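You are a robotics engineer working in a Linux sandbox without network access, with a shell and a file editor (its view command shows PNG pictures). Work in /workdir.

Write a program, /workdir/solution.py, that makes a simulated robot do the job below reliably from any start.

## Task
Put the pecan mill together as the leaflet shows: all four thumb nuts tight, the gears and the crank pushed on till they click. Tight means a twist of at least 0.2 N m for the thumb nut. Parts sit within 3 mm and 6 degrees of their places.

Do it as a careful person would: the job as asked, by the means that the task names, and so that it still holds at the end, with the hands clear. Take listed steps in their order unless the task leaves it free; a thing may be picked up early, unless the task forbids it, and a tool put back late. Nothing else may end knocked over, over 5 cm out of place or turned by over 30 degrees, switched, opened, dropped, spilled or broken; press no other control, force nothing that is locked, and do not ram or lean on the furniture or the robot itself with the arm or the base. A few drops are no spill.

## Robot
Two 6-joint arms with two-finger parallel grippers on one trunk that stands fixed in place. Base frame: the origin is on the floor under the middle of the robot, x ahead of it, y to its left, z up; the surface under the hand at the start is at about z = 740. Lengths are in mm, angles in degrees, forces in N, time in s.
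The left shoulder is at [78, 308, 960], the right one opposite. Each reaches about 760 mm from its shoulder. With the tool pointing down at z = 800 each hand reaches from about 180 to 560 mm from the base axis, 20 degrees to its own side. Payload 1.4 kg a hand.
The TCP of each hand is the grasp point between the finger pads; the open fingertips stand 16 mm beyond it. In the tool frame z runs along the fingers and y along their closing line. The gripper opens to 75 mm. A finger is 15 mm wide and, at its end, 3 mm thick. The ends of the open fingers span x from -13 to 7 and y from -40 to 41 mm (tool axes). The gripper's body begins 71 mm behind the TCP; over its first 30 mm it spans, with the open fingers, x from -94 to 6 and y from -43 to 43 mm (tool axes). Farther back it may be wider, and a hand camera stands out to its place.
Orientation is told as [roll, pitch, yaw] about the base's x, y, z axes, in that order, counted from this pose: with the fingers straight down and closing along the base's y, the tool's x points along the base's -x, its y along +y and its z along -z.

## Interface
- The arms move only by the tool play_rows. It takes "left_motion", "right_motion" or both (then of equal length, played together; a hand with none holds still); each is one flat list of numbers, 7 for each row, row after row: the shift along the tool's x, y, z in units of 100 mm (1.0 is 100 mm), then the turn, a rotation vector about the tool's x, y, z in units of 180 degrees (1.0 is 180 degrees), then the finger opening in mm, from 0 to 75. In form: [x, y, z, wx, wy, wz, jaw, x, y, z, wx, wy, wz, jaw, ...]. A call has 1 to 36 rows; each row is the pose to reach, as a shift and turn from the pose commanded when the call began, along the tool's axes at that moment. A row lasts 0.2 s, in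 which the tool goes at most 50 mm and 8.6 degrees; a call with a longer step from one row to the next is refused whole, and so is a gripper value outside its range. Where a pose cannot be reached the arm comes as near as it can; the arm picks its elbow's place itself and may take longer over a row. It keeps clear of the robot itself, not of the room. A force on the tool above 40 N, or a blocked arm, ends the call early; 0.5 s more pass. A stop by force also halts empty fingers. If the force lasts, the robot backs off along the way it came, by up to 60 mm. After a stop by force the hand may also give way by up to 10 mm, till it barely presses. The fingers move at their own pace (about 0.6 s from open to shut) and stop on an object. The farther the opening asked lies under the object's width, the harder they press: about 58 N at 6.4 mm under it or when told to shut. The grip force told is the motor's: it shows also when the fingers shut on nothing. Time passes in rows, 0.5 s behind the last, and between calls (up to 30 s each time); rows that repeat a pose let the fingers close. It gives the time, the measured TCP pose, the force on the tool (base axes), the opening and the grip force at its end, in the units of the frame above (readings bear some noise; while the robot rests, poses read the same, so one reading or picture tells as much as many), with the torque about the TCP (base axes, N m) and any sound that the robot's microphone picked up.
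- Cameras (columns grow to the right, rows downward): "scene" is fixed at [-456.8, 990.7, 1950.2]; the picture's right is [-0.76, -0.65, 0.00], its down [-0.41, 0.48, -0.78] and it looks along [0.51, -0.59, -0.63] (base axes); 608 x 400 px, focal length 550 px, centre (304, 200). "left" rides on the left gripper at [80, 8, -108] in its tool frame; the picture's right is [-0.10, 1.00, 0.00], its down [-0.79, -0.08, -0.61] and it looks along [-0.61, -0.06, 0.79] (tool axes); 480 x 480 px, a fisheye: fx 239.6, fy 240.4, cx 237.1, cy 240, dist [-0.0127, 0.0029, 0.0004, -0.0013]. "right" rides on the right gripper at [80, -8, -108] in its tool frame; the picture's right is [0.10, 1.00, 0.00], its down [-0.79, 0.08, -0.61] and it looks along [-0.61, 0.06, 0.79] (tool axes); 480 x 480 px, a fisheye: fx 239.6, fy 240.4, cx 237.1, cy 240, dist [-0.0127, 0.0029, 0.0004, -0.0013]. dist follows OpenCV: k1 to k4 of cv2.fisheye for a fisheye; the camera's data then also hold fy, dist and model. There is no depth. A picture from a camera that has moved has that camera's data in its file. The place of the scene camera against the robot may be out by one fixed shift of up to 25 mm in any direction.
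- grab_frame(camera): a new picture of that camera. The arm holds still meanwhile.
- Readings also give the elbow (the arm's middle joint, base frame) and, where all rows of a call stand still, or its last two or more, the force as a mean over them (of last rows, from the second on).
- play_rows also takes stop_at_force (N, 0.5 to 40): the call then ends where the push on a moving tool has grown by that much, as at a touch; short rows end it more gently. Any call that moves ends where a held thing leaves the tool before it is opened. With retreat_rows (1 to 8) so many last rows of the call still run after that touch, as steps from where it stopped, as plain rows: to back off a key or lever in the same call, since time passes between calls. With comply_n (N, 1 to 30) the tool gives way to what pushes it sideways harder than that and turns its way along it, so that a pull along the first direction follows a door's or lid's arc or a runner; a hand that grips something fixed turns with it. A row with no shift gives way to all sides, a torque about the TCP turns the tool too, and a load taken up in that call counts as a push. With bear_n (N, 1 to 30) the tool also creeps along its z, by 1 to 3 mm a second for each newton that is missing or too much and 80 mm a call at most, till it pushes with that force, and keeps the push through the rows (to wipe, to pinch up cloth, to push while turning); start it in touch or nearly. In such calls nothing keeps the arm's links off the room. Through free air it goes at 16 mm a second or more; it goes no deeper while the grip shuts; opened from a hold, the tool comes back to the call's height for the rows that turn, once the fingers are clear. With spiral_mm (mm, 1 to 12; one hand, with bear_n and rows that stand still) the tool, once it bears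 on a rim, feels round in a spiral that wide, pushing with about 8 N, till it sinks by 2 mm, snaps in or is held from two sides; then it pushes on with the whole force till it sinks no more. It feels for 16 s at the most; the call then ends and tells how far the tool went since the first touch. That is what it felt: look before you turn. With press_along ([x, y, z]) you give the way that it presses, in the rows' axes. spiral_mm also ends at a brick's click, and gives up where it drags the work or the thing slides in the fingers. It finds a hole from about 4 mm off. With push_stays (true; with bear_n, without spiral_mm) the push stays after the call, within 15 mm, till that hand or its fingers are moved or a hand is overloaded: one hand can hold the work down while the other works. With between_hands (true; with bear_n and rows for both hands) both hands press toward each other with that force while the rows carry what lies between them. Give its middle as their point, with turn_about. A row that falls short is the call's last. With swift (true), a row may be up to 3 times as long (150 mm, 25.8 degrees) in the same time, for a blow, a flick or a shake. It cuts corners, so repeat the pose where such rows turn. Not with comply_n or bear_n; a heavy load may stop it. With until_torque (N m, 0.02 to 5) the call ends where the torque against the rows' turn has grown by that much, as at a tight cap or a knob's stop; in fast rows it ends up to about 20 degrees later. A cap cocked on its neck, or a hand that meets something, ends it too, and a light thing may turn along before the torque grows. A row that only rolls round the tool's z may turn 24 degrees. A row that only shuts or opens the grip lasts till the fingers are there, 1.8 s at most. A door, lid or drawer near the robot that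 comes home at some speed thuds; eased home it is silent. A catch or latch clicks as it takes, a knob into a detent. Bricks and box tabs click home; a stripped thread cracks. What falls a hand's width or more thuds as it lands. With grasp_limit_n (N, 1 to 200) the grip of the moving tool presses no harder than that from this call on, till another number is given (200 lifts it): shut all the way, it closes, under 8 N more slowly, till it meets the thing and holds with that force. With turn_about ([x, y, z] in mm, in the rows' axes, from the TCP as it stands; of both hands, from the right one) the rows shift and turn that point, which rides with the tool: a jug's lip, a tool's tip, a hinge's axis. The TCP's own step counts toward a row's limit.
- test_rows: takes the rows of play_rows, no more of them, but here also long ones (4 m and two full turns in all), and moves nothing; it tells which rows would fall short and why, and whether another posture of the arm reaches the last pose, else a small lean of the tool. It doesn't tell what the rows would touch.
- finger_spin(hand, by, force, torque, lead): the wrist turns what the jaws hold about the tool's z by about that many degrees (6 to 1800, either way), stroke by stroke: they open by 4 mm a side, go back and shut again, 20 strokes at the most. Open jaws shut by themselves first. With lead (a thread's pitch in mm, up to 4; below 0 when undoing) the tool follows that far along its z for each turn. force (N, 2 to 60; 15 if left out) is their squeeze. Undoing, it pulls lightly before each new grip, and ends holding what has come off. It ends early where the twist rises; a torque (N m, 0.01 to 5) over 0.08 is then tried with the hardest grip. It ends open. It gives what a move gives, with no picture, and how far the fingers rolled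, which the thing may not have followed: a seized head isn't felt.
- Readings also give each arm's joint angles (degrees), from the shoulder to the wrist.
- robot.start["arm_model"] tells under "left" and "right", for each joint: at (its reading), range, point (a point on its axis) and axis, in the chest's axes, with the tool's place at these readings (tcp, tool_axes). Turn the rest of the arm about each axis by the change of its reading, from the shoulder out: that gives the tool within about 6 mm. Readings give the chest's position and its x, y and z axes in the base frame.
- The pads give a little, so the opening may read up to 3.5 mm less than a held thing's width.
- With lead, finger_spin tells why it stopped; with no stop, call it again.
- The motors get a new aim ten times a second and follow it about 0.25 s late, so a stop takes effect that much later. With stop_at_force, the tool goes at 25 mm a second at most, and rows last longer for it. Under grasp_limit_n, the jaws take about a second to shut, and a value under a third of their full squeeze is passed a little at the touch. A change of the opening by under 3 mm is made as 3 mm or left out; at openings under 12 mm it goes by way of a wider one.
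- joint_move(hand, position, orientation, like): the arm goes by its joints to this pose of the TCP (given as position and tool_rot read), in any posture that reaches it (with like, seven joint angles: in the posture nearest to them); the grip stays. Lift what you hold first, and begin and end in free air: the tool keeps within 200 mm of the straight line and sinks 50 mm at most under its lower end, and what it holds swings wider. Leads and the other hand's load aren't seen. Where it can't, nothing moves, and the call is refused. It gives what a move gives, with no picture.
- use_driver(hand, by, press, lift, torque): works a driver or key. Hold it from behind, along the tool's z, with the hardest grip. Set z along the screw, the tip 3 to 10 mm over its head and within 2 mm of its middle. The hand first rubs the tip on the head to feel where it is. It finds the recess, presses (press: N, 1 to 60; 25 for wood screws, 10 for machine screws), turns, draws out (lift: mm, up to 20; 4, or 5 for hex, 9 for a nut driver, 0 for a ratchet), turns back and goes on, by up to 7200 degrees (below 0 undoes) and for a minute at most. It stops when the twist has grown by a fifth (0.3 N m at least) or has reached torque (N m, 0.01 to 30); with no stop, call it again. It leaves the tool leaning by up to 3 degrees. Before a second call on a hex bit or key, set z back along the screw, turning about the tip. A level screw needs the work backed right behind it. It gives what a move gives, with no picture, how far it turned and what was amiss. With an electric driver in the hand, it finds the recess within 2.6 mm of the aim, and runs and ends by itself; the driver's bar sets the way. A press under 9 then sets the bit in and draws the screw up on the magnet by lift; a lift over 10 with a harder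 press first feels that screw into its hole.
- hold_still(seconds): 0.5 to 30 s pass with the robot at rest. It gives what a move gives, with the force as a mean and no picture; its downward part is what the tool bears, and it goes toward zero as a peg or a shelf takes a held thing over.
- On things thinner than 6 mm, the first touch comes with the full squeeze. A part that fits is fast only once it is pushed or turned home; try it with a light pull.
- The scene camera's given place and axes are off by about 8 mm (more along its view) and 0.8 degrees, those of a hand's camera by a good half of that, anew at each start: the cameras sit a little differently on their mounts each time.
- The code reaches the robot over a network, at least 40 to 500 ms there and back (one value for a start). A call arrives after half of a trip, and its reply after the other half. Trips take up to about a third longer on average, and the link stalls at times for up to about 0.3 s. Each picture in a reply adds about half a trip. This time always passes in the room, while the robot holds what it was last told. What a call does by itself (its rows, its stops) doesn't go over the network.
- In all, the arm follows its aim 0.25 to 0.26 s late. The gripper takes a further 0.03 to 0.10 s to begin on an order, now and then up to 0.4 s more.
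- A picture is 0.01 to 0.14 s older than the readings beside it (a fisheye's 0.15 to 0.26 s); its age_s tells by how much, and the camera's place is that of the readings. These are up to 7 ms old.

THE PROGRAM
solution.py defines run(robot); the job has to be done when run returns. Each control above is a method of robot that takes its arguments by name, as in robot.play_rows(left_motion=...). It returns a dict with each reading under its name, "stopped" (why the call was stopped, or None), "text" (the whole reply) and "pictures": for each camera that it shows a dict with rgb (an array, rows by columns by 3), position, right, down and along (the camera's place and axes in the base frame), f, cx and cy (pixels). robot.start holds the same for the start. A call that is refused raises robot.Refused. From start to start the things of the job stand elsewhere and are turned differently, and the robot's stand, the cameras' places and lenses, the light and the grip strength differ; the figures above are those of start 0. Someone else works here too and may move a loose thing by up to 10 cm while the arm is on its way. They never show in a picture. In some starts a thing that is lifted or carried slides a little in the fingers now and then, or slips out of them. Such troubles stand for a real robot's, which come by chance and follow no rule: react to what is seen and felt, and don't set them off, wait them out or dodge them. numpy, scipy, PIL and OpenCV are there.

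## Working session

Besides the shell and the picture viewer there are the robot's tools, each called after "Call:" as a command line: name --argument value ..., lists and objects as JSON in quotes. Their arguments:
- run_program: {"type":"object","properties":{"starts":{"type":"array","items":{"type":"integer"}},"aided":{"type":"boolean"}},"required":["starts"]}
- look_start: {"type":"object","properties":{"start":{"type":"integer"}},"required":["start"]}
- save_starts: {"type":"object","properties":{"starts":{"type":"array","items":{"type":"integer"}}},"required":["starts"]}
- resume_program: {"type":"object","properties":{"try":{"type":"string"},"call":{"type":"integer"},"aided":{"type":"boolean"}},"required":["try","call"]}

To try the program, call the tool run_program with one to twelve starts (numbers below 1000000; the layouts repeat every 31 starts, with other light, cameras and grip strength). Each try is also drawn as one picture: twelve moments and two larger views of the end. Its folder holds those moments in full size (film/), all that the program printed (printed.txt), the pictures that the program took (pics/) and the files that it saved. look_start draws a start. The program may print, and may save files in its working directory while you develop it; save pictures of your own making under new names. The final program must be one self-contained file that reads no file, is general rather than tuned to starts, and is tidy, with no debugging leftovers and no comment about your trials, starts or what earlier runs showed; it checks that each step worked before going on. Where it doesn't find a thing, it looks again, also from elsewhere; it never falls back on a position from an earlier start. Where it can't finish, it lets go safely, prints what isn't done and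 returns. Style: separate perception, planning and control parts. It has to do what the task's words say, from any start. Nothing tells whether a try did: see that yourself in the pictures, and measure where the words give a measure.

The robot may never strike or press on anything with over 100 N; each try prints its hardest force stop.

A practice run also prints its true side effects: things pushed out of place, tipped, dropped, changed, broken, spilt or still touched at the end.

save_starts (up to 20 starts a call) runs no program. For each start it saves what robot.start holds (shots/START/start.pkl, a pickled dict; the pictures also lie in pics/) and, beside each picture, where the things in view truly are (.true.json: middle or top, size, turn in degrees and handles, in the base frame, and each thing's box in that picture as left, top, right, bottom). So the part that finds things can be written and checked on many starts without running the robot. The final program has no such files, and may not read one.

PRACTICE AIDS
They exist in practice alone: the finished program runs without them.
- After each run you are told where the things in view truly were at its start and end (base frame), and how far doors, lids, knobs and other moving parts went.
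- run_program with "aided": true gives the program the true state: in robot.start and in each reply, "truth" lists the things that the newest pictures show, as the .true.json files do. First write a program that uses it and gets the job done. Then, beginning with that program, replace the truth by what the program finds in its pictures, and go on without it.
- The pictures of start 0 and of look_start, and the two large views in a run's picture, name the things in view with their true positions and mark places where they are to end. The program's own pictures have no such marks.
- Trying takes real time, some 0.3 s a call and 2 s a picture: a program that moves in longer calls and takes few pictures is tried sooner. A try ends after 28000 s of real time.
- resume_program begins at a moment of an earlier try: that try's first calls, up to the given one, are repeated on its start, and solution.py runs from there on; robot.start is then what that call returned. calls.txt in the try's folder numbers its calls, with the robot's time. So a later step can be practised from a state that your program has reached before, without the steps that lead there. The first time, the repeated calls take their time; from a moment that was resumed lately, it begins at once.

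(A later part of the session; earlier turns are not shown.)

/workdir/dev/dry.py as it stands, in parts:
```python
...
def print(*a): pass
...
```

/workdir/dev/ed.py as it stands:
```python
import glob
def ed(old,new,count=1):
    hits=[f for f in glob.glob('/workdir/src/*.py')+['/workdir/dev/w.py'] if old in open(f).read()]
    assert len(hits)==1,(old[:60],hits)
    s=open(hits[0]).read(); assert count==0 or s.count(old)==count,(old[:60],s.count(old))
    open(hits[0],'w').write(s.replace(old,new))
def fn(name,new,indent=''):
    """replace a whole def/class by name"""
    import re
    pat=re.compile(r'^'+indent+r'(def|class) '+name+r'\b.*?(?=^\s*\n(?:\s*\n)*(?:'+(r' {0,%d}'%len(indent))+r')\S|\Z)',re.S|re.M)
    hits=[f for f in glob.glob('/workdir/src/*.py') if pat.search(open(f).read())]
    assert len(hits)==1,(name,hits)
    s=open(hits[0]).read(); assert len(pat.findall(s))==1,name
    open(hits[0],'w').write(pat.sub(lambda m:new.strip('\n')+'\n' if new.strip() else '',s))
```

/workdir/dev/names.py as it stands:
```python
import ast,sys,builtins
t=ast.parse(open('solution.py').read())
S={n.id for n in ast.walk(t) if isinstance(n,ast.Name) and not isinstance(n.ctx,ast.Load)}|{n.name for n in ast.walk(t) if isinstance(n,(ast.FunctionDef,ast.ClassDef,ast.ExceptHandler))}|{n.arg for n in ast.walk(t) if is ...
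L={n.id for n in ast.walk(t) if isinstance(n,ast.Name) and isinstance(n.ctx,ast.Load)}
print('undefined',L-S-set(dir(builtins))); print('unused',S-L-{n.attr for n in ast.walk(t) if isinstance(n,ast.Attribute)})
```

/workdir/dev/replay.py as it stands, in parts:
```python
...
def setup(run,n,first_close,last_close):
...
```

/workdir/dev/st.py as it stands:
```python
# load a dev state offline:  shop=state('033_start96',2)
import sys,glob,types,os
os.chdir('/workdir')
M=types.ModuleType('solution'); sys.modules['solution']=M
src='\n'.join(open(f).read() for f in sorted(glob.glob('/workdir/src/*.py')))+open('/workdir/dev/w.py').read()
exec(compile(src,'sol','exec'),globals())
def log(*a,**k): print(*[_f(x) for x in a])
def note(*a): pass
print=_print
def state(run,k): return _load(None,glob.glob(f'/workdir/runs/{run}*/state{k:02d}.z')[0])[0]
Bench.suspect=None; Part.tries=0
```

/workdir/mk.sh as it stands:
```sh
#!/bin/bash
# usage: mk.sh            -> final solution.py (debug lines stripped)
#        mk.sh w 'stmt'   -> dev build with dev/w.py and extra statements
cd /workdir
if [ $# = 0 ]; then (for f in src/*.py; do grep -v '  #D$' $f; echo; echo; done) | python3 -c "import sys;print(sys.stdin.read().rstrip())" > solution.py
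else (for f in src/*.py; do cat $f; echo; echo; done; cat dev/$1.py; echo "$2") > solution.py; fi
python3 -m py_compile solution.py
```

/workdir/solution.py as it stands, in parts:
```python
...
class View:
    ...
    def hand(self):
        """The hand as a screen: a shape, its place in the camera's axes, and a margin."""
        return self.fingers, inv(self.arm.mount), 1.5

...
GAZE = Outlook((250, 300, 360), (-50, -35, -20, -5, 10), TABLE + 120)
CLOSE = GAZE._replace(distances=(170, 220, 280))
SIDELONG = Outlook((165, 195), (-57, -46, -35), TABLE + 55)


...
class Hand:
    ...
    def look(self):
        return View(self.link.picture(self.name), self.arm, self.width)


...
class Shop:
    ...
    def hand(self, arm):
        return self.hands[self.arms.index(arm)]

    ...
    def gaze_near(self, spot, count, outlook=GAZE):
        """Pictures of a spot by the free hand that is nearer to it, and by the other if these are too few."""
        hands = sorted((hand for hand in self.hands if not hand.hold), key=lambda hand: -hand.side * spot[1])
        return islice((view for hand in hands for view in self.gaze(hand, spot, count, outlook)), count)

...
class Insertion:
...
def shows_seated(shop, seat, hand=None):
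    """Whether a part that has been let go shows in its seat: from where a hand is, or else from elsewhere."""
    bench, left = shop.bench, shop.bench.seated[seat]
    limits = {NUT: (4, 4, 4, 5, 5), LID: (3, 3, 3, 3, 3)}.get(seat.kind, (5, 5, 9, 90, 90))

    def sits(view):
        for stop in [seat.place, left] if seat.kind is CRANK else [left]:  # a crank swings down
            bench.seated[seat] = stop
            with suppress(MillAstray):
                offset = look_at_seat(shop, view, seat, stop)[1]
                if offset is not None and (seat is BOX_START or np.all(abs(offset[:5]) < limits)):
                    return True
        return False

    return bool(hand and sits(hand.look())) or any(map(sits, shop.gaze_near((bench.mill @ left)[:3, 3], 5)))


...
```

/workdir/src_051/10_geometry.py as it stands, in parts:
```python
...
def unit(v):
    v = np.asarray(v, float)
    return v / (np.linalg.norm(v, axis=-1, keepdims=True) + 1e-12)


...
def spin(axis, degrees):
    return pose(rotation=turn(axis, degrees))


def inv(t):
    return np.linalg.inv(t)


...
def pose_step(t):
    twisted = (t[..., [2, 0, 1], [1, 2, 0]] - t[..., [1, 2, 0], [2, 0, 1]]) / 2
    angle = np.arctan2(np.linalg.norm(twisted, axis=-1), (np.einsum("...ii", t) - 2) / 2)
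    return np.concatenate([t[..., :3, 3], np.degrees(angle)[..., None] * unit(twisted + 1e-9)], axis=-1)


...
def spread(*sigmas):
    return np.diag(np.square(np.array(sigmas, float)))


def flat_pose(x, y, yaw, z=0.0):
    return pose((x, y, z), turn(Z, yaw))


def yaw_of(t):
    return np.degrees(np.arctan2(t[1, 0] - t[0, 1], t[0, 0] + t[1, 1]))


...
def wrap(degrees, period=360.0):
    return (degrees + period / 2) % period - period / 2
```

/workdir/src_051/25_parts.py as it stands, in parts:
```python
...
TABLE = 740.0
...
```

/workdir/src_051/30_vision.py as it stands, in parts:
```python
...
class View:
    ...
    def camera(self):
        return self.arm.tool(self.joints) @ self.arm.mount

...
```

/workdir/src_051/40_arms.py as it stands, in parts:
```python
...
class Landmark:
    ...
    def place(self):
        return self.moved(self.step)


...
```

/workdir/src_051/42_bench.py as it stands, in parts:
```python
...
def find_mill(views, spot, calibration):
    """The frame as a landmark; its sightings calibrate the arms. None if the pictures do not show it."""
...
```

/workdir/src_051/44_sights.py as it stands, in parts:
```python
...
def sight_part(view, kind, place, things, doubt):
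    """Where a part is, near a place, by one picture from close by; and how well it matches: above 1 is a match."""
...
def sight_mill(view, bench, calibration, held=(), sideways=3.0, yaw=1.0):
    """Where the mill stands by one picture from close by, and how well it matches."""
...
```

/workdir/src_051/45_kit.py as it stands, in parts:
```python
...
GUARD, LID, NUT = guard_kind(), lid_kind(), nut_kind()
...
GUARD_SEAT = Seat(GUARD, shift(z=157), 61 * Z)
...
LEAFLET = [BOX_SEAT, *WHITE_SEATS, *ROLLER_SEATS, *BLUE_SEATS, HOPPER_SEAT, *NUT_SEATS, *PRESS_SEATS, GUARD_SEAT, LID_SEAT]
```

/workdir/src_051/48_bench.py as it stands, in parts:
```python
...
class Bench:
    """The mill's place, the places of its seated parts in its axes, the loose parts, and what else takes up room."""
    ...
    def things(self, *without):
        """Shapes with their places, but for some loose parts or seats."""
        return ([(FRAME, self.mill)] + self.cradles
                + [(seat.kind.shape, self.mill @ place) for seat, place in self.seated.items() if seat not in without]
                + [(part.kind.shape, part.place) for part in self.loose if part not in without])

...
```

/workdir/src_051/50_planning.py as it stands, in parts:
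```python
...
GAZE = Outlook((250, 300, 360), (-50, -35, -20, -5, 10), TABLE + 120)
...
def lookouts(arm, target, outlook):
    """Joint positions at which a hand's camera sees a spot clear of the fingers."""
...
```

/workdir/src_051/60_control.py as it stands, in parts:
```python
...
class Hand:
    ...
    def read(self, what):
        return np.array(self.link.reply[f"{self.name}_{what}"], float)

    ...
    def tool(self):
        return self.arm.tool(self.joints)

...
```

```bash
cd /workdir; export OMP_NUM_THREADS=1; cat > dev/q3.py <<'E'
exec(open('/workdir/dev/replay.py').read())
V,cal,mill,arms=setup('054_start281',281,16,24)
print('start mill',mill.place[:3,3],yaw_of(mill.place))
b=Bench(mill.place)
m=find_mill([V[k] for k in (245,246,247,248,249,251,252)],np.array([473,30,740.]),cal)
b.mill=m.place if m else flat_pose(473,30,-62,TABLE)
if abs(wrap(yaw_of(b.mill)+62))>90: b.mill=b.mill@spin(Z,180)
print('mill',bool(m),b.mill[:3,3],yaw_of(b.mill))
b.seated={s:s.place for s in LEAFLET[:-1]}
for k in (239,240,241,242,243,244,257,258,264):
    v=V[k]; ml,mm=sight_mill(v,b,cal,[],3.0,1.0)
    seen,match=sight_part(v,GUARD,ml@GUARD_SEAT.place,b.things(GUARD_SEAT),spread(2,3,3,2,2,2))
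    d=v.camera[:3,3]-(ml@GUARD_SEAT.place)[:3,3]
    print(k,'slant',round(np.degrees(np.arccos(unit(d)[2]))),'far',round(np.linalg.norm(d)),'mill',round(mm,2),'guard',round(match,2),pose_step(inv(ml@GUARD_SEAT.place)@seen).round(1),flush=True)
for x,y in ((473,30),(360,100),(463,240),(356,-34),(470,183)):
    t=np.array([x,y,897.])
    for p in (-20,-5,10,20,35):
        out=[]
        for a in arms:
            J=lookouts(a,t,GAZE._replace(pitches=(p,)))
            s=np.degrees(np.arccos(unit((a.tool(J)@a.mount)[:,:3,3]-t)[:,2])) if len(J) else [0]
            out.append((len(J),int(min(s)),int(max(s))))
        print(x,y,p,out,end=' | ')
    print()
E
timeout 120 python3 dev/q3.py
```

```text
start mill [398.8  45.3 740. ] -29.982405688907054
mill True [471.3  23.9 739.9] -62.89715240297189
239 slant 74 far 294 mill 0.59 guard -0.01 [0. 0. 0. 0. 0. 0.]
240 slant 73 far 246 mill 0.74 guard 0.0 [0. 0. 0. 0. 0. 0.]
241 slant 74 far 297 mill 0.65 guard 0.0 [0. 0. 0. 0. 0. 0.]
242 slant 73 far 248 mill 0.69 guard 0.0 [0. 0. 0. 0. 0. 0.]
243 slant 74 far 252 mill 0.58 guard 0.0 [-0.  0.  0.  0.  0.  0.]
244 slant 84 far 313 mill 0.66 guard -0.08 [0. 0. 0. 0. 0. 0.]
257 slant 30 far 175 mill 0.78 guard 0.84 [-1.2 -0.3 -1.2 -0.1  0.8  0.3]
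258 slant 62 far 345 mill 0.73 guard 0.1 [-0. -0.  0.  0.  0.  0.]
264 slant 64 far 391 mill 0.61 guard 0.05 [0. 0. 0. 0. 0. 0.]
473 30 -20 [(52, 38, 48), (41, 40, 48)] | 473 30 -5 [(25, 27, 37), (21, 27, 37)] | 473 30 10 [(21, 16, 30), (15, 16, 30)] | 473 30 20 [(22, 14, 28), (13, 14, 28)] | 473 30 35 [(21, 16, 31), (20, 16, 31)] | 
360 100 -20 [(66, 38, 48), (48, 40, 48)] | 360 100 -5 [(37, 27, 37), (24, 27, 37)] | 360 100 10 [(26, 16, 30), (21, 16, 30)] | 360 100 20 [(26, 1, 28), (20, 1, 28)] | 360 100 35 [(31, 16, 31), (19, 16, 31)] | 
463 240 -20 [(62, 38, 48), (1, 48, 48)] | 463 240 -5 [(35, 27, 37), (0, 0, 0)] | 463 240 10 [(25, 16, 30), (1, 30, 30)] | 463 240 20 [(25, 1, 28), (3, 28, 28)] | 463 240 35 [(29, 16, 31), (3, 31, 31)] | 
356 -34 -20 [(60, 38, 48), (68, 38, 48)] | 356 -34 -5 [(31, 27, 37), (37, 27, 37)] | 356 -34 10 [(25, 16, 30), (25, 8, 30)] | 356 -34 20 [(23, 1, 28), (26, 1, 28)] | 356 -34 35 [(26, 16, 31), (34, 16, 31)] | 
470 183 -20 [(63, 38, 48), (11, 48, 48)] | 470 183 -5 [(35, 27, 37), (3, 37, 37)] | 470 183 10 [(25, 16, 30), (6, 30, 30)] | 470 183 20 [(23, 1, 28), (6, 28, 28)] | 470 183 35 [(29, 16, 31), (5, 31, 31)] | 
```

```bash
cd /workdir; python3 - <<'E'
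exec(open('/workdir/dev/ed.py').read())
ed("""CLOSE = GAZE._replace(distances=(170, 220, 280))
""","""CLOSE = GAZE._replace(distances=(170, 220, 280))
STEEP = GAZE._replace(distances=(220, 250, 280), pitches=(-5, 10, 20))  # for a look into the hopper
""")
ed("""    return bool(hand and sits(hand.look())) or any(map(sits, shop.gaze_near((bench.mill @ left)[:3, 3], 5)))
""","""    outlook = STEEP if seat is GUARD_SEAT else GAZE
    return bool(hand and sits(hand.look())) or any(map(sits, shop.gaze_near((bench.mill @ left)[:3, 3], 5, outlook)))
""")
E
./mk.sh; python3 dev/names.py; awk '{ if (length>m) m=length } END {print m}' solution.py; grep -n "#D\|DEV\|dev_\| log(\|note(\|open(" solution.py | head; diff dev/solution_051.py solution.py; cp -r src src_052; cp solution.py dev/solution_052.py
```

```text
undefined set()
unused {None, '_'}
146
1613a1614
> STEEP = GAZE._replace(distances=(220, 250, 280), pitches=(-5, 10, 20))  # for a look into the hopper
3177c3178,3179
<     return bool(hand and sits(hand.look())) or any(map(sits, shop.gaze_near((bench.mill @ left)[:3, 3], 5)))
---
>     outlook = STEEP if seat is GUARD_SEAT else GAZE
>     return bool(hand and sits(hand.look())) or any(map(sits, shop.gaze_near((bench.mill @ left)[:3, 3], 5, outlook)))
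```

Call:
run_program --starts '[247,248]'

```text
start 247: the program ran to its end; ended at 6013 s after 2052 calls; force stops 0; side effects: none; picture: runs/056_start247/film.png
truly, at the start (base frame, mm): mill frame middle [539.0, 85.0, 824.0], turned -76.0 degrees; catch box middle [331.0, 224.0, 762.0], turned -50.0 degrees; white bearing middle [309.0, 100.0, 752.0], turned -75.0 degrees; blue bearing middle [437.0, 364.0, 763.0], turned -90.0 degrees; white bearing middle [372.0, 514.0, 752.0], turned -48.0 degrees; blue bearing middle [472.0, 257.0, 757.0], turned 117.0 degrees; black roller middle [587.0, 337.0, 769.0], turned -86.0 degrees; silver roller middle [583.0, 269.0, 769.0], turned -86.0 degrees; hopper middle [505.0, -104.0, 770.0], turned 175.0 degrees; finger guard middle [355.0, -370.0, 762.0], turned -51.0 degrees; hopper lid middle [420.0, -234.0, 758.0], turned 80.0 degrees; black gear middle [353.0, -91.0, 750.0], turned -48.0 degrees; brass gear middle [367.0, -6.0, 750.0], turned -179.0 degrees; crank middle [536.0, -226.0, 751.0], turned -149.0 degrees; thumb nut middle [282.0, -110.0, 748.0], turned -40.0 degrees; thumb nut middle [526.0, -305.0, 748.0], turned 80.0 degrees
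truly, at the end (base frame, mm): mill frame middle [389.0, 148.0, 824.0], turned 3.0 degrees; catch box middle [391.0, 128.0, 770.0], turned 4.0 degrees; blue bearing middle [390.0, 109.0, 876.0], turned -177.0 degrees; hopper middle [388.0, 153.0, 922.0], turned -177.0 degrees; hopper lid middle [387.0, 154.0, 963.0], turned 92.0 degrees; black gear middle [371.0, 87.0, 860.0], turned 180.0 degrees; brass gear middle [411.0, 89.0, 860.0], turned -179.0 degrees; crank middle [440.0, 56.0, 853.0], turned 10.0 degrees; thumb nut middle [465.0, 113.0, 907.0], turned -29.0 degrees; thumb nut middle [313.0, 193.0, 904.0], turned 128.0 degrees; thumb nut middle [317.0, 105.0, 907.0], turned 92.0 degrees; tasting dish middle [360.0, -585.0, 749.0], turned -90.0 degrees; bearing rack middle [404.0, 363.0, 747.0], turned -88.0 degrees; end cap middle [360.0, 673.0, 757.0], turned -90.0 degrees; tasting dish middle [360.0, -680.0, 749.0], turned -90.0 degrees; tasting dish middle [460.0, -589.0, 749.0], turned -90.0 degrees
Trying again: the left arm stopped: stopped in row 8 (left hand): the held thing left the tool; the commanded pose is now the measured one.
Trying again: the white bearing is not where it was.
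Trying again: the white bearing is not where it was.
Trying again: the fingers have missed the black roller.
Trying again: the black roller does not go in.
Trying again: the black roller does not go in.
Trying again: the silver roller does not go in.
Trying again: the thumb nut does not come tight.
Trying again: the thumb nut does not come tight.
Trying again: the thumb nut does not come tight.
Trying again: the thumb nut does not come tight.
Trying again: the brass gear sits askew in the right hand.
Trying again: the hopper lid is not where it was.
The mill is put together.

start 248: the program ran to its end; ended at 3209 s after 1212 calls; force stops 0; side effects: none; picture: runs/056_start248/film.png
truly, at the start (base frame, mm): mill frame middle [518.0, -6.0, 824.0], turned -93.0 degrees; catch box middle [355.0, 104.0, 762.0], turned 64.0 degrees; white bearing middle [284.0, 263.0, 752.0], turned -79.0 degrees; blue bearing middle [719.0, 88.0, 757.0], turned 103.0 degrees; white bearing middle [464.0, 430.0, 752.0], turned -142.0 degrees; blue bearing middle [670.0, 309.0, 757.0], turned -163.0 degrees; black roller middle [571.0, 215.0, 769.0], turned -90.0 degrees; silver roller middle [563.0, 147.0, 769.0], turned -90.0 degrees; hopper middle [577.0, -276.0, 770.0], turned -83.0 degrees; finger guard middle [300.0, -464.0, 762.0], turned -144.0 degrees; hopper lid middle [534.0, -494.0, 758.0], turned -57.0 degrees; black gear middle [316.0, -135.0, 750.0], turned -157.0 degrees; brass gear middle [457.0, -384.0, 750.0], turned 122.0 degrees; crank middle [349.0, -328.0, 751.0], turned 116.0 degrees; thumb nut middle [674.0, 11.0, 748.0], turned 155.0 degrees; thumb nut middle [356.0, -35.0, 748.0], turned 56.0 degrees
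truly, at the end (base frame, mm): mill frame middle [398.0, -121.0, 824.0], turned -153.0 degrees; catch box middle [391.0, -104.0, 770.0], turned -153.0 degrees; white bearing middle [421.0, -165.0, 842.0], turned 27.0 degrees; blue bearing middle [380.0, -86.0, 872.0], turned -153.0 degrees; white bearing middle [380.0, -87.0, 842.0], turned 27.0 degrees; blue bearing middle [421.0, -165.0, 872.0], turned -153.0 degrees; black roller middle [414.0, -110.0, 854.0], turned 28.0 degrees; silver roller middle [375.0, -120.0, 854.0], turned 28.0 degrees; hopper middle [401.0, -125.0, 920.0], turned -152.0 degrees; finger guard middle [400.0, -126.0, 917.0], turned -152.0 degrees; hopper lid middle [402.0, -126.0, 961.0], turned 28.0 degrees; black gear middle [388.0, -59.0, 854.0], turned 28.0 degrees; brass gear middle [352.0, -77.0, 854.0], turned -152.0 degrees; crank middle [336.0, -48.0, 826.0], turned -152.0 degrees; thumb nut middle [486.0, -131.0, 903.0], turned 113.0 degrees; thumb nut middle [354.0, -198.0, 903.0], turned -154.0 degrees
Trying again: the right arm is too short.
Trying again: the catch box sits askew in the left hand.
Trying again: the thumb nut sits askew in the left hand.
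The mill is put together.
```

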